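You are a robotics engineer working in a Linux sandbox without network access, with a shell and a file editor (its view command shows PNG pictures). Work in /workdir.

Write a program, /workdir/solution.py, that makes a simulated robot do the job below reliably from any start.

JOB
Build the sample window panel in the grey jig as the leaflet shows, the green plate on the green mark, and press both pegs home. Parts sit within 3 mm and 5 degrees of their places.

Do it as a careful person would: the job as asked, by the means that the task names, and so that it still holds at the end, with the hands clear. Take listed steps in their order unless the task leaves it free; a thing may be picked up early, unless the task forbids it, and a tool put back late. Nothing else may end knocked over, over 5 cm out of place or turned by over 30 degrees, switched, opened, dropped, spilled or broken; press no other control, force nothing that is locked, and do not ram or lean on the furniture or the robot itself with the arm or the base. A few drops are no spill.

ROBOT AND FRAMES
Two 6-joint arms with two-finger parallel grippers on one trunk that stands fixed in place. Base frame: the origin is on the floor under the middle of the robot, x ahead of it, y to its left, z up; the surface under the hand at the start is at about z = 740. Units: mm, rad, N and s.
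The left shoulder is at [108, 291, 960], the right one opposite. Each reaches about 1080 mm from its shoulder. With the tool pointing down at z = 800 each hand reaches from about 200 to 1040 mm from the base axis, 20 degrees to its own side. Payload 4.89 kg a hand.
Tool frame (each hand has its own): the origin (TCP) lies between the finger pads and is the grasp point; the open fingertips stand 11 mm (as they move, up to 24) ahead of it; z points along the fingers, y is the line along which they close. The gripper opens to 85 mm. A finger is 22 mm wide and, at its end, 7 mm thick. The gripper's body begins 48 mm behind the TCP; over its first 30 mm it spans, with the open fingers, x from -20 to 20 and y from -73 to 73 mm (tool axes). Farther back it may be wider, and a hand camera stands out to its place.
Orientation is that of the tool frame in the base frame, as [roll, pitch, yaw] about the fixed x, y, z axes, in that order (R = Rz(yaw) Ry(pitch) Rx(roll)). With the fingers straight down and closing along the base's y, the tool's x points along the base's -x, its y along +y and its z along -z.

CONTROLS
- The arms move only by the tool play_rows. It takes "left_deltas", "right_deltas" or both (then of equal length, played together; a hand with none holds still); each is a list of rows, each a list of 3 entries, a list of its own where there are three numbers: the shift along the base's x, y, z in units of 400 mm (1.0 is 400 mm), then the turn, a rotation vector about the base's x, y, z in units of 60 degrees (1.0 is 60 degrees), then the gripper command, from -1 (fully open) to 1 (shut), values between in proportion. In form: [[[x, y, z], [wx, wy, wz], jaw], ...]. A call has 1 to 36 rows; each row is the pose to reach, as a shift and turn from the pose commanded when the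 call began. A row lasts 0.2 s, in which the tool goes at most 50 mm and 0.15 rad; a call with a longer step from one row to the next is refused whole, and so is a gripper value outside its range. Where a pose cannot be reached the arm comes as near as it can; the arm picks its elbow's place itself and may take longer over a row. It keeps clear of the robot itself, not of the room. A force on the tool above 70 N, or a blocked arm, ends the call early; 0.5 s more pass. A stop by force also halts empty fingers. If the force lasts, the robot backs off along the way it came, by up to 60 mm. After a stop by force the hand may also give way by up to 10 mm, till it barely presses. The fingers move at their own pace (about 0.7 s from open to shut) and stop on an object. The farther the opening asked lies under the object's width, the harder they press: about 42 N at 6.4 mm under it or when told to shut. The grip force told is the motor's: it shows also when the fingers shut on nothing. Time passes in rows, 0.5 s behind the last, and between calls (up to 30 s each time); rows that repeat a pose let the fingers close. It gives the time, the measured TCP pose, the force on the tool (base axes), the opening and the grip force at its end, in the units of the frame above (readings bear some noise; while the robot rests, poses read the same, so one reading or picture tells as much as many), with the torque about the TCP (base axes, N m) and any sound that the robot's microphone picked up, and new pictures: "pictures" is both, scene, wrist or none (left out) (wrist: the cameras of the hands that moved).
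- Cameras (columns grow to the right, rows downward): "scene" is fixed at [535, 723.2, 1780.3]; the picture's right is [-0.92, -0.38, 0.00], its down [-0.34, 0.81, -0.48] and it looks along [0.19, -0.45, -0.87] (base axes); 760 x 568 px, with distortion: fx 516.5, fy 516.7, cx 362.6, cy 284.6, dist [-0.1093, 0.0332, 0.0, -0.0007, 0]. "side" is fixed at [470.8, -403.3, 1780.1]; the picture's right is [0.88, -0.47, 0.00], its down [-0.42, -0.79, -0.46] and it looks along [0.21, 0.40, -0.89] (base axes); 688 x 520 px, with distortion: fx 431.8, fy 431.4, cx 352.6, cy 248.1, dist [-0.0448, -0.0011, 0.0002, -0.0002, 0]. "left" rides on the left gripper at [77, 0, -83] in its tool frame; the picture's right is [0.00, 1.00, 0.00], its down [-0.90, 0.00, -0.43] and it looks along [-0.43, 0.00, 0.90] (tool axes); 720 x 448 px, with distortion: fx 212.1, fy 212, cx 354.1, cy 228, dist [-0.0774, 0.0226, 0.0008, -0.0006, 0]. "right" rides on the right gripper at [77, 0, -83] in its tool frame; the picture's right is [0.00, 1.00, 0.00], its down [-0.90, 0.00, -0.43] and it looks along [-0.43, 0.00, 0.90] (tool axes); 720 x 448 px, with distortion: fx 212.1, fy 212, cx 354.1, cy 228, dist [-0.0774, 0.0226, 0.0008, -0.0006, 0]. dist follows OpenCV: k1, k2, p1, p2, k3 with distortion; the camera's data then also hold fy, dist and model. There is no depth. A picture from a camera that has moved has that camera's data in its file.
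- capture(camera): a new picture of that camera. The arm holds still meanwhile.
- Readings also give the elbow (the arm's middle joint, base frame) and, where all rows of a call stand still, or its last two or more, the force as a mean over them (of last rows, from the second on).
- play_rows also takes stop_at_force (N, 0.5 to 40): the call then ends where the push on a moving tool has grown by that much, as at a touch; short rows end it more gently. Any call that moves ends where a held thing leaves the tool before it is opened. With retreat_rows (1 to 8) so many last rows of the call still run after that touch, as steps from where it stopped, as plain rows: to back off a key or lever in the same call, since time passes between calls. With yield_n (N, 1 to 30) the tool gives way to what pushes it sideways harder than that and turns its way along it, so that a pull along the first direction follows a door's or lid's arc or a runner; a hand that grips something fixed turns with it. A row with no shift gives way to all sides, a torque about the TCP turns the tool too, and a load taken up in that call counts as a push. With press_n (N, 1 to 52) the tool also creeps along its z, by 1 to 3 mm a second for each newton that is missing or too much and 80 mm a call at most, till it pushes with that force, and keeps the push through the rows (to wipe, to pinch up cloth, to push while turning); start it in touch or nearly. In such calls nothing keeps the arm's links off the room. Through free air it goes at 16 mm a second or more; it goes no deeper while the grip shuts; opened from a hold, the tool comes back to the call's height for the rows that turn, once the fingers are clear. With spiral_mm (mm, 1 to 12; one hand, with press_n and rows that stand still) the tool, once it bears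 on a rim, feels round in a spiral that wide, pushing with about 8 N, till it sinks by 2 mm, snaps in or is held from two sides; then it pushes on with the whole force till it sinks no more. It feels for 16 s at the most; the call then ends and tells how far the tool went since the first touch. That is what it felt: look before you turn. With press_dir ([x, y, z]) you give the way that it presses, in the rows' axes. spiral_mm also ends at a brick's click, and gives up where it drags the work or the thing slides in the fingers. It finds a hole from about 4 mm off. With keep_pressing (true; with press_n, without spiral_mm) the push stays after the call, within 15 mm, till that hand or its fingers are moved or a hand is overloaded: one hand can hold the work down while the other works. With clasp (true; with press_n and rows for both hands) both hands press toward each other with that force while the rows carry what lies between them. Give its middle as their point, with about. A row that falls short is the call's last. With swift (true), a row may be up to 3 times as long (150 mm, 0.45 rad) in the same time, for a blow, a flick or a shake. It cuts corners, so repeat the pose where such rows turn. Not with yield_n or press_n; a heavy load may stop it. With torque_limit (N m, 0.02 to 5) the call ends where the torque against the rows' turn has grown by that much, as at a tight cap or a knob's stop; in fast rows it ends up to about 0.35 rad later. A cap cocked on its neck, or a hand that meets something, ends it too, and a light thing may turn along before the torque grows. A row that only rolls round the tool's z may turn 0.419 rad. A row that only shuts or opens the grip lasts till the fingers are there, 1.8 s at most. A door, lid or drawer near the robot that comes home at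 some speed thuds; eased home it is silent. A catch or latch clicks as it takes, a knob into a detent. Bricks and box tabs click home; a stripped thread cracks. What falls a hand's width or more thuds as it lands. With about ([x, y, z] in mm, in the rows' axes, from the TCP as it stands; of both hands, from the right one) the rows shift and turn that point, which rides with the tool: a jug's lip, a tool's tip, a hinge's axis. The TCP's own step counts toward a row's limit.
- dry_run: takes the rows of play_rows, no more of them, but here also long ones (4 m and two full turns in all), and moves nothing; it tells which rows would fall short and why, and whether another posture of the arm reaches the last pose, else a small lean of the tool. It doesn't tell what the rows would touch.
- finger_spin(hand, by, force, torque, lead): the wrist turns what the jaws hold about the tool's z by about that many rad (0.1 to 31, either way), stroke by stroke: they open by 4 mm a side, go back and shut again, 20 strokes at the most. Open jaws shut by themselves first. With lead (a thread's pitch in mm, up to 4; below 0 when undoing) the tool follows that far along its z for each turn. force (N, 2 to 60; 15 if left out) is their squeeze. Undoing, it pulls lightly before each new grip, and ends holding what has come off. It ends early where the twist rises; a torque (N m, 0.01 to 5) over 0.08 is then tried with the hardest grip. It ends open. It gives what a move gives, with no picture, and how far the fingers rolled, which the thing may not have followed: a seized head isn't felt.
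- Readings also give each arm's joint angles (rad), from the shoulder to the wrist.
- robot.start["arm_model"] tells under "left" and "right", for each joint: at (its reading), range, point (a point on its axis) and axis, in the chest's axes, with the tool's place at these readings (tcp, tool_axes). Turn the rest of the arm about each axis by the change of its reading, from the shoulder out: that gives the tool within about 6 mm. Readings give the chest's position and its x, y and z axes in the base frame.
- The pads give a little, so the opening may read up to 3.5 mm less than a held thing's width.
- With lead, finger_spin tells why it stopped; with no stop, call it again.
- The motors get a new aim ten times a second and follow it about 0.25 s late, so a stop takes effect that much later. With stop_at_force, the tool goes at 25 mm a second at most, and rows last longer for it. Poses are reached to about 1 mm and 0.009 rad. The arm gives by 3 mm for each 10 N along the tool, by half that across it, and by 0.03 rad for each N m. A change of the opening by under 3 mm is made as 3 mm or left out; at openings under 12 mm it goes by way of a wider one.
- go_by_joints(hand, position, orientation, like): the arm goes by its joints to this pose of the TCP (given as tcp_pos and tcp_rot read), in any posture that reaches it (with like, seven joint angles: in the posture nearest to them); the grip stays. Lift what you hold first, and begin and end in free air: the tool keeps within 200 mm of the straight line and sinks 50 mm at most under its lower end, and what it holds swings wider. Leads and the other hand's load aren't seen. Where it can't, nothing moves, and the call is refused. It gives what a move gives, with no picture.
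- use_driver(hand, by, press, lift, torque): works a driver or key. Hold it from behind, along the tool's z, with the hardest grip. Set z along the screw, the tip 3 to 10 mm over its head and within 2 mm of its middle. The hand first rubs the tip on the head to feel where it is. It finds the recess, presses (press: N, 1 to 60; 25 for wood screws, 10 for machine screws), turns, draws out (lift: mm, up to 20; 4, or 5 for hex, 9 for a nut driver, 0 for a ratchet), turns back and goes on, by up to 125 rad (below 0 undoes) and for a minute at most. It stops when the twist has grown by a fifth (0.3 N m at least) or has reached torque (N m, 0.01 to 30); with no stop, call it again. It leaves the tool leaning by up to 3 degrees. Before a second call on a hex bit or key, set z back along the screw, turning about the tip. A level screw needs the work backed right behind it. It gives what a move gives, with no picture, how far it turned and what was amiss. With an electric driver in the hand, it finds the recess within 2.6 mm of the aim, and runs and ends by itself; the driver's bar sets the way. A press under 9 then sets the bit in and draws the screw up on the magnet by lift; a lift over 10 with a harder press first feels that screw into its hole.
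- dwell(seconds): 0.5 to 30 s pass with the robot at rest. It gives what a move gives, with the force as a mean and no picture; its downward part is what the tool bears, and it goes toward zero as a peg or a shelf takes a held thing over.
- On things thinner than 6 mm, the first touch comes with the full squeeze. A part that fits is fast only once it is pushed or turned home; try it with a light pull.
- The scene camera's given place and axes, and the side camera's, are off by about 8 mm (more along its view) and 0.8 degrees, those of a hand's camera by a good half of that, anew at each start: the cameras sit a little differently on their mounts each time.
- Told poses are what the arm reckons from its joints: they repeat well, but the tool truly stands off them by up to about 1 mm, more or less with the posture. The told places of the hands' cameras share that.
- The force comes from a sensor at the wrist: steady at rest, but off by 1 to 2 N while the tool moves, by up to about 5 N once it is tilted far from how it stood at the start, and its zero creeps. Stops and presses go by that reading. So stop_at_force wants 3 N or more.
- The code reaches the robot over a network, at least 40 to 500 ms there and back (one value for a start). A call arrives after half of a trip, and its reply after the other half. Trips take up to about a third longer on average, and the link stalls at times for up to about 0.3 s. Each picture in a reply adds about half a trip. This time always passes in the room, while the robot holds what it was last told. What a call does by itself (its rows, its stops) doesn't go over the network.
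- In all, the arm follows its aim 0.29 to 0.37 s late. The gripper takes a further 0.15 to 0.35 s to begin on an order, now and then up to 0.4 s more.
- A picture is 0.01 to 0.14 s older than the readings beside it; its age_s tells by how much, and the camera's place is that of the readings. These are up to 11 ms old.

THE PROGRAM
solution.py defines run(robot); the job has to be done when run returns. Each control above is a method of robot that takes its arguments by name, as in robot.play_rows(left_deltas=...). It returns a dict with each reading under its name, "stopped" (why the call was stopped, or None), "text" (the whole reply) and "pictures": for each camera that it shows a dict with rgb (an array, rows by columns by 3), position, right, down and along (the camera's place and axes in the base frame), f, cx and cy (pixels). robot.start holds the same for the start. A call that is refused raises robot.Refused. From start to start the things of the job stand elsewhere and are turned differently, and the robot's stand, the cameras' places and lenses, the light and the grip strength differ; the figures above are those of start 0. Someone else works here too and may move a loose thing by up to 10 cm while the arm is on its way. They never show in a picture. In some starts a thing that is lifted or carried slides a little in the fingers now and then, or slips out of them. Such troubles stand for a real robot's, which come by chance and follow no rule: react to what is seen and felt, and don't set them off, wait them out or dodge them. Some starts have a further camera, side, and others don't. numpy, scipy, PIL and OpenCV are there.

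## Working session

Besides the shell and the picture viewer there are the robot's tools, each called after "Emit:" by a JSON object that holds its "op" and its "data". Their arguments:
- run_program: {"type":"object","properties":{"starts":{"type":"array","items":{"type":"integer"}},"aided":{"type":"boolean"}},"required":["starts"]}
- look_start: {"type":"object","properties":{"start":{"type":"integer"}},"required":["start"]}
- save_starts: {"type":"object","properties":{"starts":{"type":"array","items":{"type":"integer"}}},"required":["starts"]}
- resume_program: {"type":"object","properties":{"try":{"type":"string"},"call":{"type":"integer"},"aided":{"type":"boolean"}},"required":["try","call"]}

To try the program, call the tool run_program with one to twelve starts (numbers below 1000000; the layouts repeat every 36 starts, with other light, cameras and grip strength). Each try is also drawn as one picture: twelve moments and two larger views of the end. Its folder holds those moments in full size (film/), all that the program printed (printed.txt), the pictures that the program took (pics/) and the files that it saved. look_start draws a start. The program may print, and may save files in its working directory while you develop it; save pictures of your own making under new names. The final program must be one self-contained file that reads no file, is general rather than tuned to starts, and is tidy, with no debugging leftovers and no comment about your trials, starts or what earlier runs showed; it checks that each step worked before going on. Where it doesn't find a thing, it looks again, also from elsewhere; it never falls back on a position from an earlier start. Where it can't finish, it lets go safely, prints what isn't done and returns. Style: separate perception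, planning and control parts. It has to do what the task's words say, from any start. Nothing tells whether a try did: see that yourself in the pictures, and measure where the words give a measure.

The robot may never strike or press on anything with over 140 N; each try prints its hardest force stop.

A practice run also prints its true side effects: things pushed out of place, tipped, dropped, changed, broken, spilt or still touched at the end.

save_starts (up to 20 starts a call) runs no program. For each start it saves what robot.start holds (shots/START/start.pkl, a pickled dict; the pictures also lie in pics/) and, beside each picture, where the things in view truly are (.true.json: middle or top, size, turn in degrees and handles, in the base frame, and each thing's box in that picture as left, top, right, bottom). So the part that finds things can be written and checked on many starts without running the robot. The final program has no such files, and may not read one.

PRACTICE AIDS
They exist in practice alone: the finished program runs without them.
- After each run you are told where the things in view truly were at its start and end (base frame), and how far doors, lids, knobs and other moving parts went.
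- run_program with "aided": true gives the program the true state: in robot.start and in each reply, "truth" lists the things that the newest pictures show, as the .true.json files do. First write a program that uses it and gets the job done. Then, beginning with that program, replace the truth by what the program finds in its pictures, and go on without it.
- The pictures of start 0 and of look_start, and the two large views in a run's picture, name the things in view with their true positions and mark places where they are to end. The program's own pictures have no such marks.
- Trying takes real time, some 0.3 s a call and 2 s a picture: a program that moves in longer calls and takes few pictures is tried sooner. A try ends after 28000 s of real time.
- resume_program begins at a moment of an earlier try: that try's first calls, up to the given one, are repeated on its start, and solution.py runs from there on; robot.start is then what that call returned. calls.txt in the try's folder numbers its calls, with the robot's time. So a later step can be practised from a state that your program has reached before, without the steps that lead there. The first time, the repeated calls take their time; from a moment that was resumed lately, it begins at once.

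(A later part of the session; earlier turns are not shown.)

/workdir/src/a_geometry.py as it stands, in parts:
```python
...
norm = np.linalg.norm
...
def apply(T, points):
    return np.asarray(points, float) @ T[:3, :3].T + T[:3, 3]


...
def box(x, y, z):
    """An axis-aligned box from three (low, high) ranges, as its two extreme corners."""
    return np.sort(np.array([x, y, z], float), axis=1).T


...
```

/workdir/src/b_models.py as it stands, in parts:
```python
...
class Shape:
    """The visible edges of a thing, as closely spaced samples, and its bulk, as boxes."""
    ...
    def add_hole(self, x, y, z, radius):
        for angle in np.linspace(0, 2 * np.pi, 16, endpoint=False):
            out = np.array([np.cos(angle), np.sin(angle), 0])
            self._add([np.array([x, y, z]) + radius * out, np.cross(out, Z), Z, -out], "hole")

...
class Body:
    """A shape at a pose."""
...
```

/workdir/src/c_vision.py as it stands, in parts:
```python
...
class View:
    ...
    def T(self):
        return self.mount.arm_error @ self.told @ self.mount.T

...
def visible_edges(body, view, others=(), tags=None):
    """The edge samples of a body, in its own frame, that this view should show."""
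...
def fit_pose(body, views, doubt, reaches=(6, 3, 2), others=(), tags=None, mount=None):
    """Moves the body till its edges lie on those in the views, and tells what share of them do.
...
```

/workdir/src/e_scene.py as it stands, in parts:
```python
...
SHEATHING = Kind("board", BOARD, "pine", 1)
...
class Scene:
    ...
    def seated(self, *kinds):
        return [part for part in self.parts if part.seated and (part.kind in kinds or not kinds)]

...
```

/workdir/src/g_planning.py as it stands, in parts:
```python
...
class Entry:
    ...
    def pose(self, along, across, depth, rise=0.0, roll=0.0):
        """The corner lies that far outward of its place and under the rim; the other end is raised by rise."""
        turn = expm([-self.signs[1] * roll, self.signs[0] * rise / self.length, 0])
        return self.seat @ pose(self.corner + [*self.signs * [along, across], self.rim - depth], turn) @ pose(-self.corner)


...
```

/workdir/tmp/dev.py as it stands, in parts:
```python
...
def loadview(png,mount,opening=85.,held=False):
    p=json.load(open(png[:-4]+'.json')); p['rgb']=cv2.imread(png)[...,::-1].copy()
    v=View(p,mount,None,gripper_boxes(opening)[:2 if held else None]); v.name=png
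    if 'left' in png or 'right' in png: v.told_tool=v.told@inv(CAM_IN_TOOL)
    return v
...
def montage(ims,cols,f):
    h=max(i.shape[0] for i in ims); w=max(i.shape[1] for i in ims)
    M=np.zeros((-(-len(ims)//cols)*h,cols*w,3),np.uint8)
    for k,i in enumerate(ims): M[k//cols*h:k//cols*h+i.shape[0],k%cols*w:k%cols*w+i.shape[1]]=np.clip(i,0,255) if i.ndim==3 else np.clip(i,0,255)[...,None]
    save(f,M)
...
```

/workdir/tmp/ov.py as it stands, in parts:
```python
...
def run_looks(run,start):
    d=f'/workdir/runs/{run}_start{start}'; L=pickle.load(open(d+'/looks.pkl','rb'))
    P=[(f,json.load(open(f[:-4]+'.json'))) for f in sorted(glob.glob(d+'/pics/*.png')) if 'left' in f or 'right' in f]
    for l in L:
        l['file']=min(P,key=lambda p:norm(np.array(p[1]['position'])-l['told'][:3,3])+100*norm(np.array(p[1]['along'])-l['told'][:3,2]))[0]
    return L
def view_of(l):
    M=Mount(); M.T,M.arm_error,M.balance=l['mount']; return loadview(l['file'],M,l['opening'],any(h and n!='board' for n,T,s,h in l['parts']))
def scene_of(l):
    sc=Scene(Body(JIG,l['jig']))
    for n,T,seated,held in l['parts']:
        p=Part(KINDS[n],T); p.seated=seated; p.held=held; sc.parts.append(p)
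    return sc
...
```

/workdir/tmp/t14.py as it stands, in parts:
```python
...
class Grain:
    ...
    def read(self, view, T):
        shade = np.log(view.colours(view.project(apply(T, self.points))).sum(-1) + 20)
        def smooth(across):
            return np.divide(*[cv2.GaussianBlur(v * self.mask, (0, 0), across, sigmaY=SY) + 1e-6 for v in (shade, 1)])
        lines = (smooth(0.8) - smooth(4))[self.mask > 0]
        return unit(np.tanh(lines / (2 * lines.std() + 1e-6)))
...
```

```bash
cd /workdir; cat tmp/devlog.py; echo -----; cat tmp/sum.sh; echo -----; cat tmp/dev.py; echo ----; cat tmp/t18.py; echo ----; cat tmp/mkresume.py; echo ----; cat tmp/ov.py; echo
```

```text
# ---- development only ----
import time as _time, pickle as _pickle
np.set_printoptions(precision=1, suppress=True, linewidth=170)
_state = {"calls": 0, "job": None}
def log(*a):
    with open("log.txt", "a") as f: print("[%d]" % _state["calls"], *a, file=f)
def show(T): return np.r_[T[:3, 3], np.degrees(Rotation.from_matrix(T[:3, :3]).as_euler('xyz'))].round(2).tolist()
def tool_error(arm, tool=None):
    if arm.held is None: return "off %s" % difference(arm.tool, tool)[:3]
    if tool is None: tool = _state["seat"] @ inv(arm.hold)
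    if arm.held.shape is PEG: return "off %s" % difference(arm.tool, tool)[:3]
    d = difference(arm.tool @ arm.hold, tool @ arm.hold); R = (tool @ arm.hold)[:3, :3]
    return "off(part axes) %s mrad %s" % (d[:3] @ R, d[3:] @ R * 1000)
def gdesc(m):
    G = m.grasp.tool; z = G[:3, 2]; y = G[:3, 1]; tip = G[:3, 3] + z * finger_tip(m.grasp.width)
    return '%s%s c%.1f (s%.0f p%.0f r%.0f d%.0f)' % (m.arm.side[0].upper(), '' if m.final else '*', m.grasp.cost, tip[0], np.degrees(np.arcsin(z[0])), np.degrees(np.arcsin(y[2])), m.part.shape.size[2] / 2 - tip[2])
_call = Link.call
def _logged_call(self, name, **k):
    _state["calls"] += 1
    r = _call(self, name, **k)
    if r.get("stopped") and "stop_at_force" not in k: log("STOP", r["stopped"])
    return r
Link.call = _logged_call
_fit = fit_pose
def fit_pose(body, views, *a, **k):
    T0 = body.T; s = _fit(body, views, *a, **k); _state.setdefault("shares", []).append(round(s, 2)); return s
def _wrap(name):
    f = getattr(Scene, name)
    if isinstance(Scene.__dict__[name], staticmethod): f0 = f; f = lambda self, *a, **k: f0(*a, **k)
    def g(self, *a, **k):
        body = a[0] if isinstance(a[0], Body) else self.jig
        T0 = body.T; _state["shares"] = []; r = f(self, *a, **k); d = difference(body.T, T0); R = T0[:3, :3]
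        if name != "refit" or len(a) < 3: log("   ", name, getattr(getattr(body, "kind", None), "name", ""), r, _state["shares"], d[:3] @ R, d[3:] @ R * 1000)
        return r
    setattr(Scene, name, g)
for _n in ("refit", "refit_seated"): _wrap(_n)
_follow = HoldWatch.follow
def _logged_follow(self, *a):
    r = _follow(self, *a); f = lambda v: (v * [1, 1, 1, 1e3, 1e3, 1e3])[[0, 1, 2, 4]]; m = _state["merit"]
    log("      watch", m[0][0], max(m[0]), f(m[1]), f(m[2]), "NONE" if r is None else "CHANGED" if abs(slip_between(r, a[1], a[2])[4]) > 1e-5 else ""); return r
HoldWatch.follow = _logged_follow
_survey = Job.survey
def _logged_survey(self):
    _survey(self)
    log("right error", show(inv(self.scene.jig.T) @ self.right.mount.arm_error @ self.scene.jig.T), "mounts", show(self.left.mount.T), show(self.right.mount.T))
    log("jig", show(self.scene.jig.T), [(p.kind.name[:4], np.rint(p.centre[:2]).tolist(), round(np.degrees(yaw_of(p.T)))) for p in self.scene.parts])
Job.survey = _logged_survey
_look = Arm.look
def _logged_look(self):
    v = _look(self); job = _state["job"]
    if job is not None and job.scene is not None:
        _state.setdefault("looks", []).append(dict(call=_state["calls"], side=self.side, told=v.told, mount=(self.mount.T, self.mount.arm_error, self.mount.balance), opening=self.opening, jig=job.scene.jig.T, parts=[(p.kind.name, p.T, p.seated, p is self.held) for p in job.scene.parts]))
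        _pickle.dump(_state["looks"], open("looks.pkl", "wb"))
    return v
Arm.look = _logged_look
_init = Skills.__init__
def _logged_init(self, robot):
    _init(self, robot); _state["job"] = self
Skills.__init__ = _logged_init

_run = run
def run(robot):
    import traceback
    try: _run(robot)
    except Exception as e: log(traceback.format_exc()); print("CRASH", repr(e)[:80])
-----
#!/bin/bash
# sum.sh RUN START... : short summary of logs
r=$1; shift
for s in "$@"; do echo "== $s"; grep -E "\] move|TROUBLE|SNAG|STOP|CHANGED|NONE|Error|peg height|spiral|board True \[0|fallen" /workdir/runs/${r}_start$s/log.txt | grep -vE "refit board|move .* [LR] c0.0" | sed 's/off(part axes)//; s/  */ /g; s/time_s.*//' | cut -c1-125; done
-----
import glob,json,pickle,sys,time
for _f in sorted(glob.glob('/workdir/src/[a-y]_*.py')): exec(compile(open(_f).read(),_f,'exec'))
_state={}; _dbg=[]
def log(*a): pass
np.set_printoptions(precision=2,suppress=True,linewidth=170)
CAM_IN_TOOL=pose([77,0,-83],np.array([[0,1,0],[-np.cos(0.4451),0,-np.sin(0.4451)],[-np.sin(0.4451),0,np.cos(0.4451)]]).T)
def loadview(png,mount,opening=85.,held=False):
    p=json.load(open(png[:-4]+'.json')); p['rgb']=cv2.imread(png)[...,::-1].copy()
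    v=View(p,mount,None,gripper_boxes(opening)[:2 if held else None]); v.name=png
    if 'left' in png or 'right' in png: v.told_tool=v.told@inv(CAM_IN_TOOL)
    return v
def save(f,rgb): cv2.imwrite(f,np.ascontiguousarray(np.clip(rgb,0,255).astype(np.uint8)[...,::-1]))
def overlay(v,bodies,others=None,s=2,mask=True,reach=2):
    im=np.clip(cv2.resize(v.image,None,fx=s,fy=s,interpolation=cv2.INTER_CUBIC),0,255).astype(np.uint8)
    if mask:
        m=cv2.resize(v.clear_of_gripper(),None,fx=s,fy=s,interpolation=cv2.INTER_NEAREST)
        cv2.drawContours(im,cv2.findContours(m,cv2.RETR_LIST,cv2.CHAIN_APPROX_NONE)[0],-1,(0,90,255),1)
    for b in bodies:
        m=match_edges(b,v,reach,bodies if others is None else others)
        if not m: continue
        e,_=edge_errors(b,m)
        for p,ee,w in zip(v.project(apply(b.T,m['points'])),e,m['weight']):
            cv2.circle(im,tuple(np.rint(((p+.5)*s-.5)*16).astype(int)),18,(0,255,255) if abs(ee)<1 and w>.15 else (255,0,0),-1,cv2.LINE_AA,4)
    return im
def montage(ims,cols,f):
    h=max(i.shape[0] for i in ims); w=max(i.shape[1] for i in ims)
    M=np.zeros((-(-len(ims)//cols)*h,cols*w,3),np.uint8)
    for k,i in enumerate(ims): M[k//cols*h:k//cols*h+i.shape[0],k%cols*w:k%cols*w+i.shape[1]]=np.clip(i,0,255) if i.ndim==3 else np.clip(i,0,255)[...,None]
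    save(f,M)
def show(T): return np.r_[T[:3,3],np.degrees(Rotation.from_matrix(T[:3,:3]).as_euler('xyz'))]
def edge_report(b,views,others=(),tags=None):
    """mean offset in mm (outward +) of each straight edge"""
    D={}
    for v in views:
        m=match_edges(b,v,3,others,tags)
        if not m: continue
        e,J=edge_errors(b,m)
        for p,t,g,ee,w,j in zip(m['points'],m['tangents'],m['tags'],e,m['weight'],J):
            if w<.3 or g in('upright',): continue
            n=np.cross(t,Z); k=j[:3]@(b.T[:3,:3]@n)
            if abs(k)<0.3: continue
            key=(g,round(p[2]),'hole',round(p[0]/50)) if g=='hole' else (g,round(p[2]),'x' if abs(t[1])>.5 else 'y',round(p[0] if abs(t[1])>.5 else p[1],1),round(n.sum()),int(np.sign(p[1])) if g in('mark','label') else 0)
            D.setdefault(key,[]).append(-ee/k)
    for k in sorted(D): print('  ',*[str(a) for a in k],'n',len(D[k]),'out %.2f sd %.2f'%(np.median(D[k]),1.48*np.median(abs(D[k]-np.median(D[k])))))
----
"""t18.py RUN START FIRSTCALL kind [nviews]: general search on the ring views"""
__name__='x'; exec(open('ov.py').read())
def test(run,start,first,kname,n=6,draw=True):
    L=[l for l in run_looks(run,start) if l['call']>=first][:n]; V=[view_of(l) for l in L]; sc=scene_of(L[0]); k=[v for v in KINDS.values() if v.name.startswith(kname)][0]
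    place=(V[0].mount.arm_error@V[0].told_tool)[:3,3]; n0=len(sc.parts); t=time.time()
    sc.discover_fallen(k,V,place); leads,guesses,trials=_dbg
    print(run,start,first,k.name,'%.0fs'%(time.time()-t),len(leads),'best guess %.2f'%max([g[0] for g in guesses]+[0]),[round(t[0],2) for t in trials][:12],show(sc.parts[-1].T).round(1) if len(sc.parts)>n0 else None)
    ims=[]
    for v in V:
        im=overlay(v,sc.parts[n0:],sc.bodies,s=1,mask=False)
        for i,e in enumerate(leads):
            p=v.project(e); cv2.line(im,*[tuple(np.clip(q,-999,999).astype(int)) for q in p],(255,0,255) if i<4 else (80,80,255),1)
        ims.append(im)
    return ims
if len(sys.argv)>1: montage(test(sys.argv[1],sys.argv[2],int(sys.argv[3]),sys.argv[4],int((sys.argv+[6])[5])),2,'a.png')
----
"""mkresume.py RUN START CALL script.py : builds solution.py that restores the state of the look at CALL and runs script's experiment(job)"""
import sys,pickle,base64,subprocess,numpy as np
run,start,call,script=sys.argv[1],int(sys.argv[2]),int(sys.argv[3]),sys.argv[4]
L=pickle.load(open(f'/workdir/runs/{run}_start{start}/looks.pkl','rb'))
S=pickle.load(open(f'/workdir/shots/{start%36}/start.pkl','rb'))
e=[l for l in L if l['call']<=call][-1]
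mounts={s:[l for l in L if l['side']==s and l['call']<=max(call,40)][-1]['mount'] for s in('left','right')}
def tl(x):
    if isinstance(x,np.ndarray): return x.tolist()
    if isinstance(x,(list,tuple)): return [tl(a) for a in x]
    if isinstance(x,dict): return {k:tl(v) for k,v in x.items()}
    return x
st=dict(e=tl(e),mounts=tl(mounts),model=tl(S['arm_model']),chest=tl(S['chest position']))
open('/workdir/tmp/_res.py','w').write('\n_ST=%r\n'%st+'''
def run(robot):
    robot.start.setdefault("arm_model", _ST["model"]); robot.start.setdefault("chest position", _ST["chest"])
    job = Job(robot); e = _ST["e"]; _state["calls"] = %d
    job.scene = Scene(Body(JIG, np.array(e["jig"])))
    kinds = {v.name: v for v in globals().values() if isinstance(v, Kind)}
    for arm in job.arms:
        m = _ST["mounts"][arm.side]; arm.mount.T = np.array(m[0]); arm.set_error(np.array(m[1])); arm.mount.balance = np.array(m[2], np.float32)
    for name, T, seated, held in e["parts"]:
        p = Part(kinds[name], np.array(T)); p.seated = seated; job.scene.parts.append(p)
        if held:
            arm = job.left if e["side"] == "left" else job.right
            arm.held, arm.hold, arm.jaw = p, inv(arm.tool) @ p.T, 1.0
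    try: experiment(job)
    except Trouble as t: print("Trouble", t)
'''%call+open(script).read())
subprocess.run(['/workdir/build.sh','tmp/devlog.py','tmp/_res.py'],cwd='/workdir')
----
"""ov.py RUN START CALL... : overlay of the model as it was AFTER the look at these calls (or before with -b)"""
exec(open('/workdir/tmp/dev.py').read())
KINDS={v.name:v for v in list(globals().values()) if isinstance(v,Kind)}
def run_looks(run,start):
    d=f'/workdir/runs/{run}_start{start}'; L=pickle.load(open(d+'/looks.pkl','rb'))
    P=[(f,json.load(open(f[:-4]+'.json'))) for f in sorted(glob.glob(d+'/pics/*.png')) if 'left' in f or 'right' in f]
    for l in L:
        l['file']=min(P,key=lambda p:norm(np.array(p[1]['position'])-l['told'][:3,3])+100*norm(np.array(p[1]['along'])-l['told'][:3,2]))[0]
    return L
def view_of(l):
    M=Mount(); M.T,M.arm_error,M.balance=l['mount']; return loadview(l['file'],M,l['opening'],any(h and n!='board' for n,T,s,h in l['parts']))
def scene_of(l):
    sc=Scene(Body(JIG,l['jig']))
    for n,T,seated,held in l['parts']:
        p=Part(KINDS[n],T); p.seated=seated; p.held=held; sc.parts.append(p)
    return sc
if __name__=='__main__':
    a=[x for x in sys.argv[1:] if x[0]!='-']; L=run_looks(a[0],a[1]); ims=[]
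    for c in map(int,a[2:]):
        l=min(L,key=lambda l:abs(l['call']-c)); v=view_of(l); sc=scene_of(l)
        im=overlay(v,[] if '-r' in sys.argv else sc.parts,sc.bodies,s=2 if len(a)==3 else 1,mask=False); cv2.putText(im,str(l['call']),(5,20),0,.7,(255,255,0),2); ims.append(im)
    montage(ims,1 if len(ims)==1 else 2,'/workdir/tmp/a.png')
```

```bash
cd /workdir; grep -hE "peg|spiral|pressed" runs/019_start0/log.txt runs/019_start26/log.txt runs/020_start21/log.txt | grep -v "jig \[" | sed 's/time_s.*//' | cut -c1-170; echo; cut -c1-200 runs/021_start21/log.txt | head -40; ls runs/021_start21/pics | tail
```

```text
[285]    pressed off [-0.4  0.3 -0.8] [-3.3  1.8 14.7] elbow: [-37.1, -331.0, 1363.9] | left joints allow a turn about the tool's z of: [2.793, -3.142] | chest position: 
[339]    pressed off [-0.1  0.3 -0.8] [-3.7  0.5 14.8] -37.1, -330.9, 1364.0] | left joints allow a turn about the tool's z of: [2.793, -3.142] | chest position: [-0.6, -
[371]     refit peg True [0.77, 0.15] [-1.3  1.  -0.2] [-4.6  0.  26.2]
[371] move peg L c0.0 (s-7 p52 r0 d11) [811.91, 699.13, 749.56, 0.0, 10.0, 95.25]
[373]     refit peg True [0.65, 0.19] [1.3 1.4 0.2] [-13.1   0.   74.1]
[381]       peg False off [-0.3  0.1 14.7] [-0.7 -0.1  1.7]
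[385]     refit peg True [0.91, 0.4] [0.6 0.9 0.1] [  9.1   0.  -51.5]
[385] move peg L* c0.1 (s-13 p10 r-0 d20) [864.45, 681.17, 749.56, -0.0, 10.0, -160.39]
[387]     refit peg True [0.7, 0.3] [-0.3 -0.  -0.1] [-1.  -0.   5.9]
[400]     refit peg True [0.87, 0.57] [1.1 4.3 0.2] [  24.9   -0.  -141.4]
[400] move peg L c1.5 (s-8 p45 r-0 d12) [495.31, 275.74, 749.56, 0.0, 10.0, 171.79]
[402]     refit peg True [0.85, 0.39] [-0.4 -0.  -0.1] [-2.1  0.  11.7]
[409]       peg True off [ 0.5 -0.2 18.3] [ 0.6 -0.6 -1.4]
[410]       spiral off [-1.3  1.8 10. ] [  7.4 -13.1   6.7] 
[416]    pressed off [ 0.7 -0.4  0. ] [-8.6  2.  43.5] 2, 1363.9] | left joints allow a turn about the tool's z of: [2.793, -3.142] | chest position: [-1.1, -0.3, 960.0] 
[417]    pressed off [ 0.7 -0.4 -0.1] [-8.2  2.  43.8] -39.0, -330.2, 1363.9] | left joints allow a turn about the tool's z of: [2.793, -3.142] | chest position: [-1.1, -
[418]    peg height -0.1
[423]    pressed off [ 0.8 -0.2  0. ] [-9.  -7.3 45.1] , 1249.9] | right joints allow a turn about the tool's z of: [3.142, -2.793] | chest position: [-1.2, -0.1, 960.2] 
[424]    pressed off [ 0.8 -0.2  0. ] [-9.1 -7.4 44.9] 44.1, -296.0, 1250.9] | right joints allow a turn about the tool's z of: [3.142, -2.793] | chest position: [-1.2, -
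[425]    peg height 0.0
[355]    pressed off [ 0.  -0.1  0.1] [-3.3  1.5 13.3] elbow: [-36.0, -333.8, 1364.9] | left joints allow a turn about the tool's z of: [2.793, -3.142] | chest position: 
[396]    pressed off [-0.2  0.3 -0.1] [-3.5 -0.1 14.3] -36.8, -333.0, 1365.0] | left joints allow a turn about the tool's z of: [2.793, -3.142] | chest position: [-0.5, -
[428]     refit peg True [0.74, 0.19] [0.3 0.3 0.1] [  5.3   0.  -29.9]
[428] move peg L c0.0 (s-7 p52 r0 d11) [705.48, 546.89, 748.6, 0.0, 10.0, 49.39]
[430]     refit peg True [1.0, 0.22] [1.5 0.6 0.3] [-11.2  -0.   63.4]
[438]       peg True off [-0.3 -0.4 17.4] [ 0.4 -0.5 -1.1]
[439]       spiral off [ 0.8  0.1 10.6] [ 0.5 -0.7 -0.2] 
[445]     refit peg True [0.74, 0.2] [ 0.6 -0.5  0.1] [  2.3   0.  -12.9]
[445] move peg L c2.8 (s-8 p38 r0 d14) [873.52, 650.17, 748.6, 0.0, 10.0, -92.81]
[447]     refit peg True [0.78, 0.13] [ 1.4 -0.4  0.2] [-0.3  0.   1.5]
[454]       peg True off [-0.1  0.2 16. ] [0.3 0.4 0.8]
[460]    pressed off [ 0.2 -0.6  0.6] [-8.1 -1.2 44.1] 9, 1364.0] | left joints allow a turn about the tool's z of: [2.793, -3.142] | chest position: [-1.2, -0.3, 960.2] 
[461]    pressed off [ 0.2 -0.6  0.6] [-8.1 -1.2 44.1] -37.0, -332.9, 1364.0] | left joints allow a turn about the tool's z of: [2.793, -3.142] | chest position: [-1.2, -
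[462]    peg height 0.6
[467]    pressed off [ 0.9  0.3 -0. ] [-7.5 -4.5 45.1] , 1300.0] | right joints allow a turn about the tool's z of: [3.142, -2.793] | chest position: [-0.9, -0.1, 960.2] 
[468]    pressed off [ 0.9  0.3 -0.1] [-7.9 -4.6 47.4] 87.0, -304.0, 1300.0] | right joints allow a turn about the tool's z of: [3.142, -2.793] | chest position: [-0.9, -
[469]    peg height -0.1
[306]    pressed off [-0.2  0.2 -0.6] [-3.7 -1.2 14.2] lbow: [333.9, -342.1, 1275.1] | right joints allow a turn about the tool's z of: [3.142, -2.793] | chest position: 
[347]    pressed off [-0.   0.2 -0.8] [-3.   1.1 14.6] elbow: [-35.0, -334.0, 1365.0] | left joints allow a turn about the tool's z of: [2.793, -3.142] | chest position: 
[393]     refit peg True [0.74, 0.35] [-0.4  1.5 -0.1] [  8.5   0.  -48.4]
[393] move peg L* c0.0 (s-13 p10 r0 d20) [936.5, 555.94, 749.01, 0.0, 10.0, 144.54]
[395]     refit peg True [0.79, 0.22] [-0.8  0.2 -0.1] [-4.9 -0.  27.7]
[408]     refit peg True [0.86, 0.13] [0.6 0.2 0.1] [  3.5   0.  -20. ]
[408] move peg L c0.0 (s-7 p52 r0 d11) [494.45, 131.94, 749.01, 0.0, 10.0, 118.76]
[410]     refit peg True [0.64, 0.2] [ 0.1 -2.1  0. ] [  24.8   -0.  -140.5]
[419]       peg True off [-0.2 -0.4 26.3] [ 0.3 -0.5 -0.3]
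[420]       spiral off [ 3.1  3.3 13.5] [-2.2 -4.8  9.7] 
[426]     refit peg True [0.74, 0.37] [-1.2 -0.2 -0.2] [  8.8   0.  -50. ]
[426] move peg L* c7.1 (s2 p13 r10 d15) [961.36, 155.81, 749.01, 0.0, 10.0, 89.92]
[430]     refit peg True [0.81, 0.43] [ 2.1 -0.6  0.4] [-9.  0. 51.]
[445]     refit peg True [0.81, 0.31] [5.  3.5 0.9] [-8.5  0.  48. ]
[445] move peg R c0.0 (s-7 p52 r0 d11) [491.44, 136.5, 749.01, 0.0, 10.0, 92.72]
[447]     refit peg True [0.81, 0.19] [0.7 0.2 0.1] [-2.5  0.  14.1]
[455]       peg True off [-0.1  0.  18. ] [0.  0.4 0.5]
[456]       spiral off [-1.5 -2.8  8.6] [-0.3  0.3  0.7] 
[462]    pressed off [0.2 0.5 0.1] [-12.9  -2.1  44.4] 0, 1290.1] | right joints allow a turn about the tool's z of: [3.142, -2.793] | chest position: [-1.3, 0.2, 960.0] 
[463]    pressed off [0.2 0.5 0.1] [-12.6  -2.   44.1] 320.9, -360.0, 1290.1] | right joints allow a turn about the tool's z of: [3.142, -2.793] | chest position: [-1.3, 
[464]    peg height 0.1
[469]    pressed off [ 0.2 -0.1 11.3] [-9.2  2.8 45.5] -35.9, -332.0, 1365.1] | left joints allow a turn about the tool's z of: [2.793, -3.142] | chest position: [-1.2, -
[470]    pressed off [-0.1  0.  10.8] [-8.9  3.5 45.5] -35.9, -332.0, 1365.1] | left joints allow a turn about the tool's z of: [2.793, -3.142] | chest position: [-1.2, -
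[471]    peg height 10.8

[416] seat [730.27, 174.13, 821.61, -85.12, 89.84, 64.47]
[417] [('sole ', {'centre': [730.0, 170.0, 789.0], 'yaw': -180.0, 'tilt': 0}), ('sheat', {'centre': [731.0, 11.0, 825.0], 'yaw': 90.0, 'tilt': 0}), ('oak p', {'centre': [962.0, 156.0, 749.0], 'yaw': 1
[426] (0, 0) True off [ 0.5 -0.3 27.2] [ 0.5 -0.6  1. ]
[427]       [('sole ', {'centre': [730.0, 170.0, 789.0], 'yaw': -180.0, 'tilt': 0}), ('sheat', {'centre': [731.0, 11.0, 825.0], 'yaw': 90.0, 'tilt': 0}), ('oak p', {'centre': [962.0, 156.0, 749.0], 'y
[431] (2, 0) True off [ 2.  -0.3 27. ] [0.3 0.2 1.4]
[435] (0, 2) True off [-0.2  2.6 28.1] [-0.1  0.6  0.4]
[439] (-2, 0) True off [-1.8 -0.7 27. ] [ 0.3 -0.7  0.7]
[443] (0, -2) True off [ 0.5 -2.1 18.2] [ 0.6 -0.6  0.9]
[444]       [('sole ', {'centre': [730.0, 170.0, 789.0], 'yaw': -180.0, 'tilt': 0}), ('sheat', {'centre': [731.0, 11.0, 825.0], 'yaw': 90.0, 'tilt': 0}), ('oak p', {'centre': [962.0, 156.0, 749.0], 'y
[448] (2, 2) True off [ 1.7  1.7 27.9] [ 0.6 -0.3  1.1]
[452] (-2, 2) True off [-1.5  2.  27.9] [ 0.  -0.2  1.1]
[456] (-2, -2) True off [-2.1 -1.6 24.3] [ 0.1 -0.2  0.7]
[460] (2, -2) True off [ 1.8 -2.4 27. ] [ 0.2 -0.2  0.4]
[464] (5, 5) True off [ 5.4  5.1 28.3] [ 0.3 -0.1  0.8]
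[465]       [('sole ', {'centre': [730.0, 170.0, 789.0], 'yaw': -180.0, 'tilt': 0}), ('sheat', {'centre': [730.0, 11.0, 825.0], 'yaw': 90.0, 'tilt': 0}), ('oak p', {'centre': [962.0, 156.0, 749.0], 'y
471_left.json
471_left.png
475_scene.json
475_scene.png
492_scene.json
492_scene.png
513_scene.json
513_scene.png
515_left.json
515_left.png
```

```bash
cd /workdir/tmp; python3 - <<'E'
__name__='x'; exec(open('ov.py').read())
L=run_looks('021','21'); print([l['call'] for l in L])
ims=[]
for l in L[:4]:
    v=view_of(l); ims.append(cv2.resize(v.image[170:400,240:470],None,fx=3,fy=3,interpolation=cv2.INTER_CUBIC))
montage(ims,2,'a.png')
E
```

```text
[420, 423, 467]
```

View /workdir/tmp/a.png

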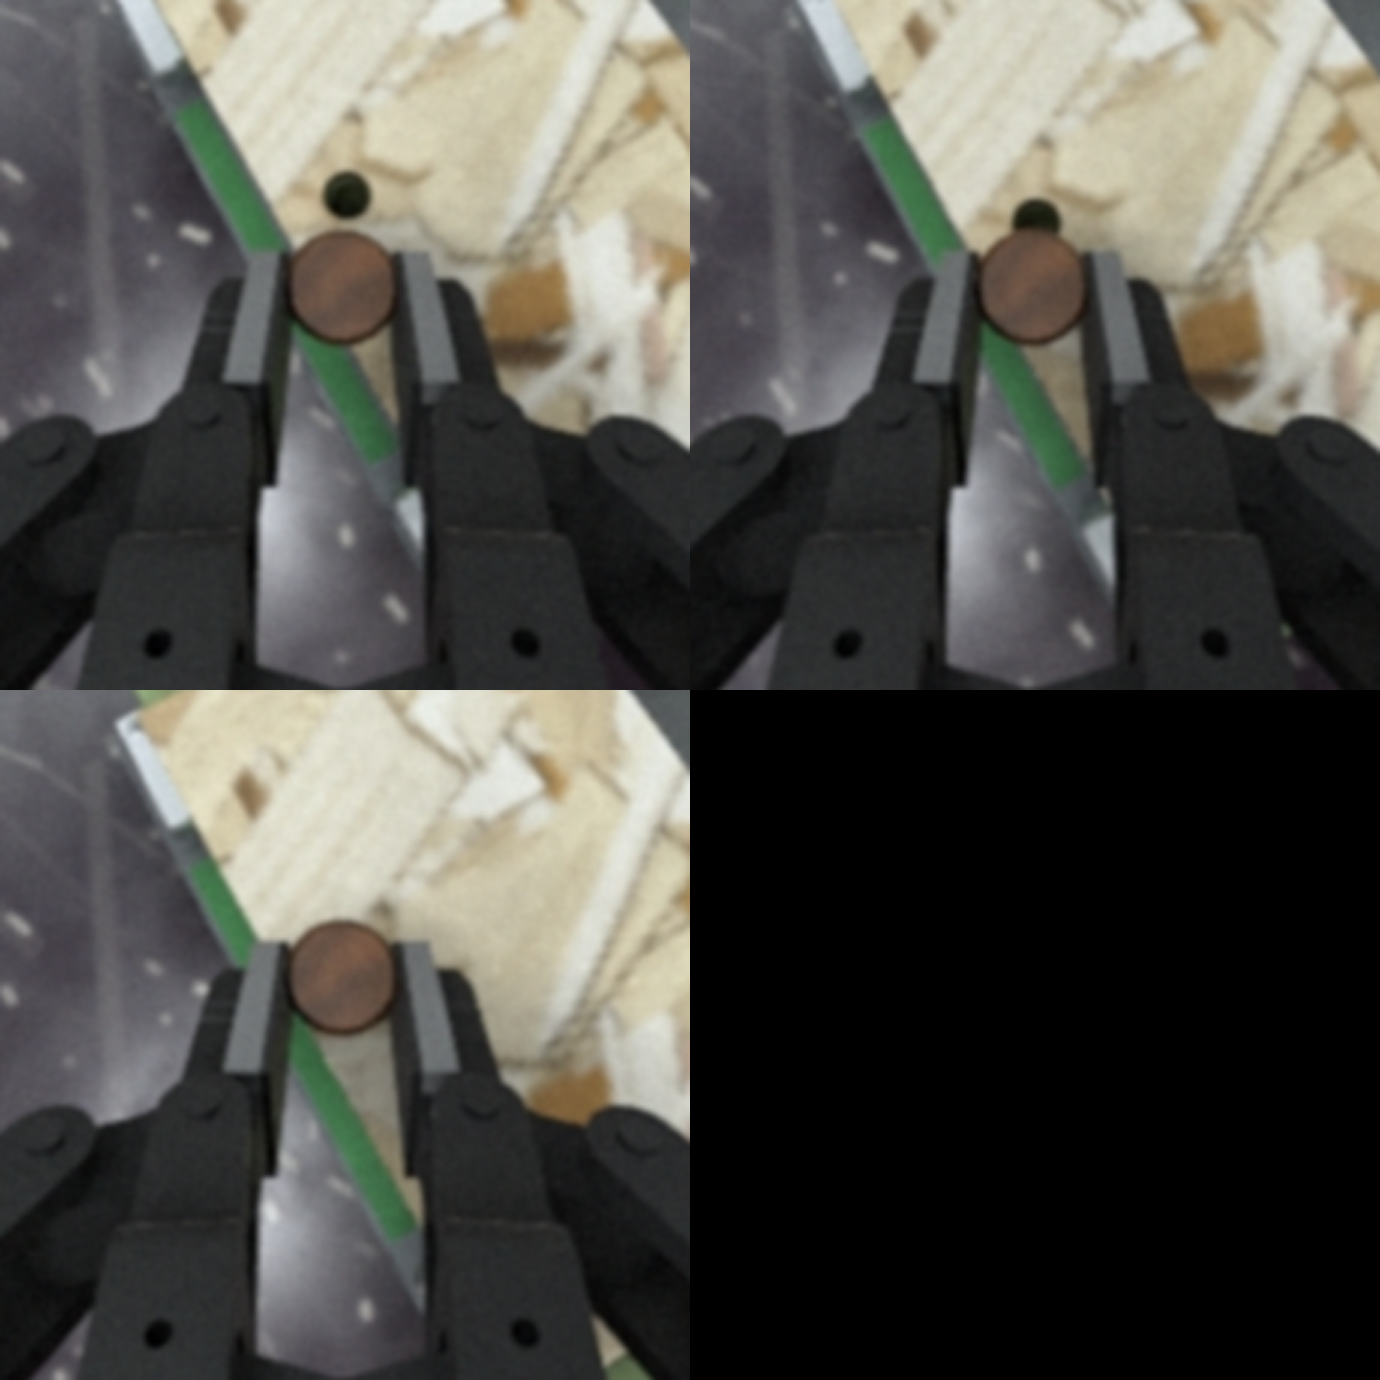

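```bash
cd /workdir/tmp; cat > t19.py <<'E'
__name__='x'; exec(open('ov.py').read())
def ring_shape(radius):
    shape=Shape((2*radius,2*radius,0),[box((0,0),(0,0),(0,0))]); shape.add_hole(0,0,0,radius); return shape
HOLE,DISC=ring_shape(6.3),ring_shape(10.5)
L=run_looks('021','21')
for l in L:
    v=loadview(l['file'],view_of(l).mount,l['opening']); sc=scene_of(l); peg=[p for p in sc.parts if p.held][0]; board=sc.seated(SHEATHING)[0]
    hole=min(apply(board.T,[(161,0,4.5),(-161,0,4.5)]),key=lambda p:norm(p-peg.centre)); head=apply(peg.T,-X*20.5)
    out=[]
    for shape,p,dz in((HOLE,hole,0.5),(DISC,head,3)):
        b=Body(shape,pose(p)); s=fit_pose(b,[v],[4,4,dz,1e-3,1e-3,1e-3],(6,4,3,2)); out.append(b.T[:3,3]-p); print(l['call'],round(s,2),len(visible_edges(b,v)[0]),out[-1])
    print(' aim',out[0]-out[1])
E
python3 t19.py
```

```text
420 1.0 16 [-0.32 -1.49  0.  ]
420 0.0 8 [0. 0. 0.]
 aim [-0.32 -1.49  0.  ]
423 0.75 16 [-0.17 -1.42 -0.  ]
423 0.0 8 [0. 0. 0.]
 aim [-0.17 -1.42 -0.  ]
467 0.0 8 [0. 0. 0.]
467 0.0 8 [0. 0. 0.]
 aim [0. 0. 0.]
```

```bash
cd /workdir; python3 - <<'E'
p='src/b_models.py'; s=open(p).read()
s=s.replace("np.linspace(0, 2 * np.pi, 16, endpoint=False)","np.linspace(0, 2 * np.pi, int(radius * 3), endpoint=False)")
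open(p,'w').write(s)
E
cd tmp; python3 t19.py; python3 - <<'E'
__name__='x'; exec(open('ov.py').read())
ims=[]
for run,st in (('019','0'),('019','26'),('020','21')):
    L=run_looks(run,st); print(run,st,[(l['call'],l['side'][0],[n[:3] for n,T,s,h in l['parts'] if h]) for l in L[-16:]])
E
```

```text
420 1.0 18 [-0.32 -1.5   0.  ]
420 1.0 15 [-0.75 -0.31 -2.31]
 aim [ 0.44 -1.19  2.31]
423 0.72 18 [-0.18 -1.4   0.  ]
423 0.93 15 [-0.64 -0.45 -1.6 ]
 aim [ 0.46 -0.96  1.6 ]
467 0.0 9 [0. 0. 0.]
467 1.0 15 [-0.77 -0.2  -1.89]
 aim [0.77 0.2  1.89]
019 0 [(347, 'r', []), (350, 'r', ['boa']), (353, 'r', ['boa']), (358, 'r', []), (361, 'l', []), (363, 'l', []), (365, 'l', []), (367, 'l', []), (369, 'l', []), (371, 'l', []), (373, 'l', []), (385, 'l', []), (387, 'l', []), (398, 'l', []), (400, 'l', []), (402, 'l', [])]
019 26 [(400, 'r', []), (402, 'r', []), (404, 'r', []), (407, 'r', ['boa']), (410, 'r', ['boa']), (415, 'r', []), (418, 'l', []), (420, 'l', []), (422, 'l', []), (424, 'l', []), (426, 'l', []), (428, 'l', []), (430, 'l', []), (443, 'l', []), (445, 'l', []), (447, 'l', [])]
020 21 [(385, 'l', []), (387, 'l', []), (389, 'l', []), (391, 'l', []), (393, 'l', []), (395, 'l', []), (406, 'l', []), (408, 'l', []), (410, 'l', []), (416, 'l', ['peg']), (426, 'l', []), (430, 'l', []), (443, 'r', []), (445, 'r', []), (447, 'r', []), (452, 'r', ['peg'])]
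```

```bash
cd /workdir; cp -r src tmp/src_before_recovery; grep -h "inspected\|refit_seated" runs/019_start*/log.txt runs/020_start{21,5}/log.txt | grep refit_seated | sed -E 's/.*refit_seated ([a-z]+).*(True|False) \[([0-9.]+)\].*/\1 \3/' | sort | awk '{a[$1]=a[$1]" "$2} END{for(k in a)print k,a[k]}'; grep -h "seated at" runs/019_start*/log.txt runs/020_start21/log.txt | grep -E "6[5-9]\.|7[0-9]\.[0-9]+, " | cut -c1-150 | tail -8; cat tmp/t8.py | head -40
```

```text
board  0.94 0.95 0.96 0.97 0.98 0.98 0.98 0.99 0.99 0.99 0.99 0.99
stud  0.79 0.85 0.88 0.93 0.94 0.94 0.95 0.96 0.97 0.97 0.98 0.99 0.99 0.99 0.99 0.99 0.99 0.99 0.99 1.0 1.0 1.0 1.0 1.0
trimmer  0.93 0.94 0.95 0.95 0.96 0.97 0.97 0.98 0.98 0.98 0.99 1.0 1.0 1.0 1.0 1.0 1.0 1.0 1.0 1.0 1.0 1.0 1.0 1.0
head  0.9 0.91 0.91 0.91 0.93 0.93 0.94 0.97 0.97 0.97 0.97 0.97
sole  0.85 0.85 0.88 0.9 0.92 0.94 0.95 0.96 0.96 0.97 0.97 1.0
[368]    seated at True [-1.29, 0.6, 67.91, -0.04, -0.27, 89.8] [-1.   1.7  1.2 -1.   1.7 -0.3]
[236]    seated at True [0.25, 75.16, 30.73, -0.0, -0.11, 0.77] [-0.1  0.2 -0.7 -0.1  0.2 -0.9]
[270]    seated at True [0.1, -75.02, 30.83, -0.0, 0.03, -179.54] [-0.   0.2 -0.7 -0.  -0.2 -0.7]
[359]    seated at True [-1.27, 1.83, 68.03, 0.02, -0.12, 89.81] [-0.8  1.5  0.9 -2.3  1.5  0.2]
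[216]    seated at True [0.28, 75.73, 30.41, -0.0, -0.34, 0.97] [-0.2  1.1 -0.8 -0.2  1.1 -1.4]
[266]    seated at True [0.37, -74.74, 30.66, -0.0, -0.13, 0.96] [-0.1  0.7 -0.7 -0.1  0.6 -0.9]
[366]    seated at True [0.44, 0.68, 67.72, 0.05, -0.26, 90.27] [ 0.4  0.3  0.9  1.3  0.3 -0.5]
[382]    seated at True [0.02, 0.54, 67.2, -0.04, -0.27, 89.92] [ 0.9  0.2  0.4 -0.1  0.2 -1. ]
__name__='x'; exec(open('t2.py').read())
KN={'sole plate':SOLE,'head plate':HEAD,'wall stud':STUDS,'window trimmer':TRIMMERS,'insulation block':BLOCKS,'sheathing board':SHEATHING}
class A: pass
RNG=np.random.default_rng(0)
def true_scene(s):
    S=pickle.load(open(f'../shots/{s}/start.pkl','rb')); arms=[]
    for side in('left','right'):
        a=A(); a.side=side; a.kinematics=Kinematics(S['arm_model'][side],np.array(S['chest position'])); arms.append(a)
    sc=Scene(Body(JIG,flat_pose(*jig_true(s))))
    for t in truth(s):
        if t['name'] in KN:
            k=KN[t['name']]; c=list(t['centre']); c[2]=740+k.shape.size[2]/2+(32 if k is SHEATHING else 0)
            sc.parts.append(Part(k,flat_pose(*c,rad(t['yaw']+90*(k is BLOCKS)))))
        if 'peg' in t['name']: sc.parts.append(Part(PEGS,lying(PEG,flat_pose(*t['centre'][:2],740,RNG.uniform(0,6.28)))))
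    sc.parts.append(Part(PEG_STAND,sc.jig.T@flat_pose(175,425,-4,np.pi/2)))
    return sc,arms
def gdesc(m):
    G=m.grasp.tool; z=G[:3,2]; y=G[:3,1]
    tip=G[:3,3]+z*finger_tip(m.grasp.width)
    return '%s%s c%.1f'%(m.arm.side[0].upper(),'' if m.final else '*',m.grasp.cost)+(' (s%.0f p%.0f r%.0f d%.0f)'%(tip[0],np.degrees(np.arcsin(z[0])),np.degrees(np.arcsin(y[2])),m.part.shape.size[2]/2-tip[2]) if m.grasp.cost>0 else '')
if 'planonly' in sys.argv:
  for s in range(36):
    sc,arms=true_scene(s); out=[]; t=time.time()
    for kinds in((SOLE,HEAD),(STUDS,),(TRIMMERS,),(BLOCKS,),(SHEATHING,),(PEGS,)):
        while any(sc.loose(k) for k in kinds):
            ms=[plan_move(sc,arms,p,seats_of(sc,k)) for k in kinds for p in sc.loose(k)]
            if not any(ms): out.append('FAIL '+kinds[0].name); p=[p for k in kinds for p in sc.loose(k)][0]; p.T=seats_of(sc,p.kind)[0]; p.seated=True; continue
            m=min((m for m in ms if m),key=lambda m:m.cost)
            if m.grasp.cost>0 or not m.final: out.append(m.part.kind.name[:4]+' '+gdesc(m))
            m.part.T=m.goal; m.part.seated=m.final
    print(s,'%.0fs'%(time.time()-t),' | '.join(out))
```

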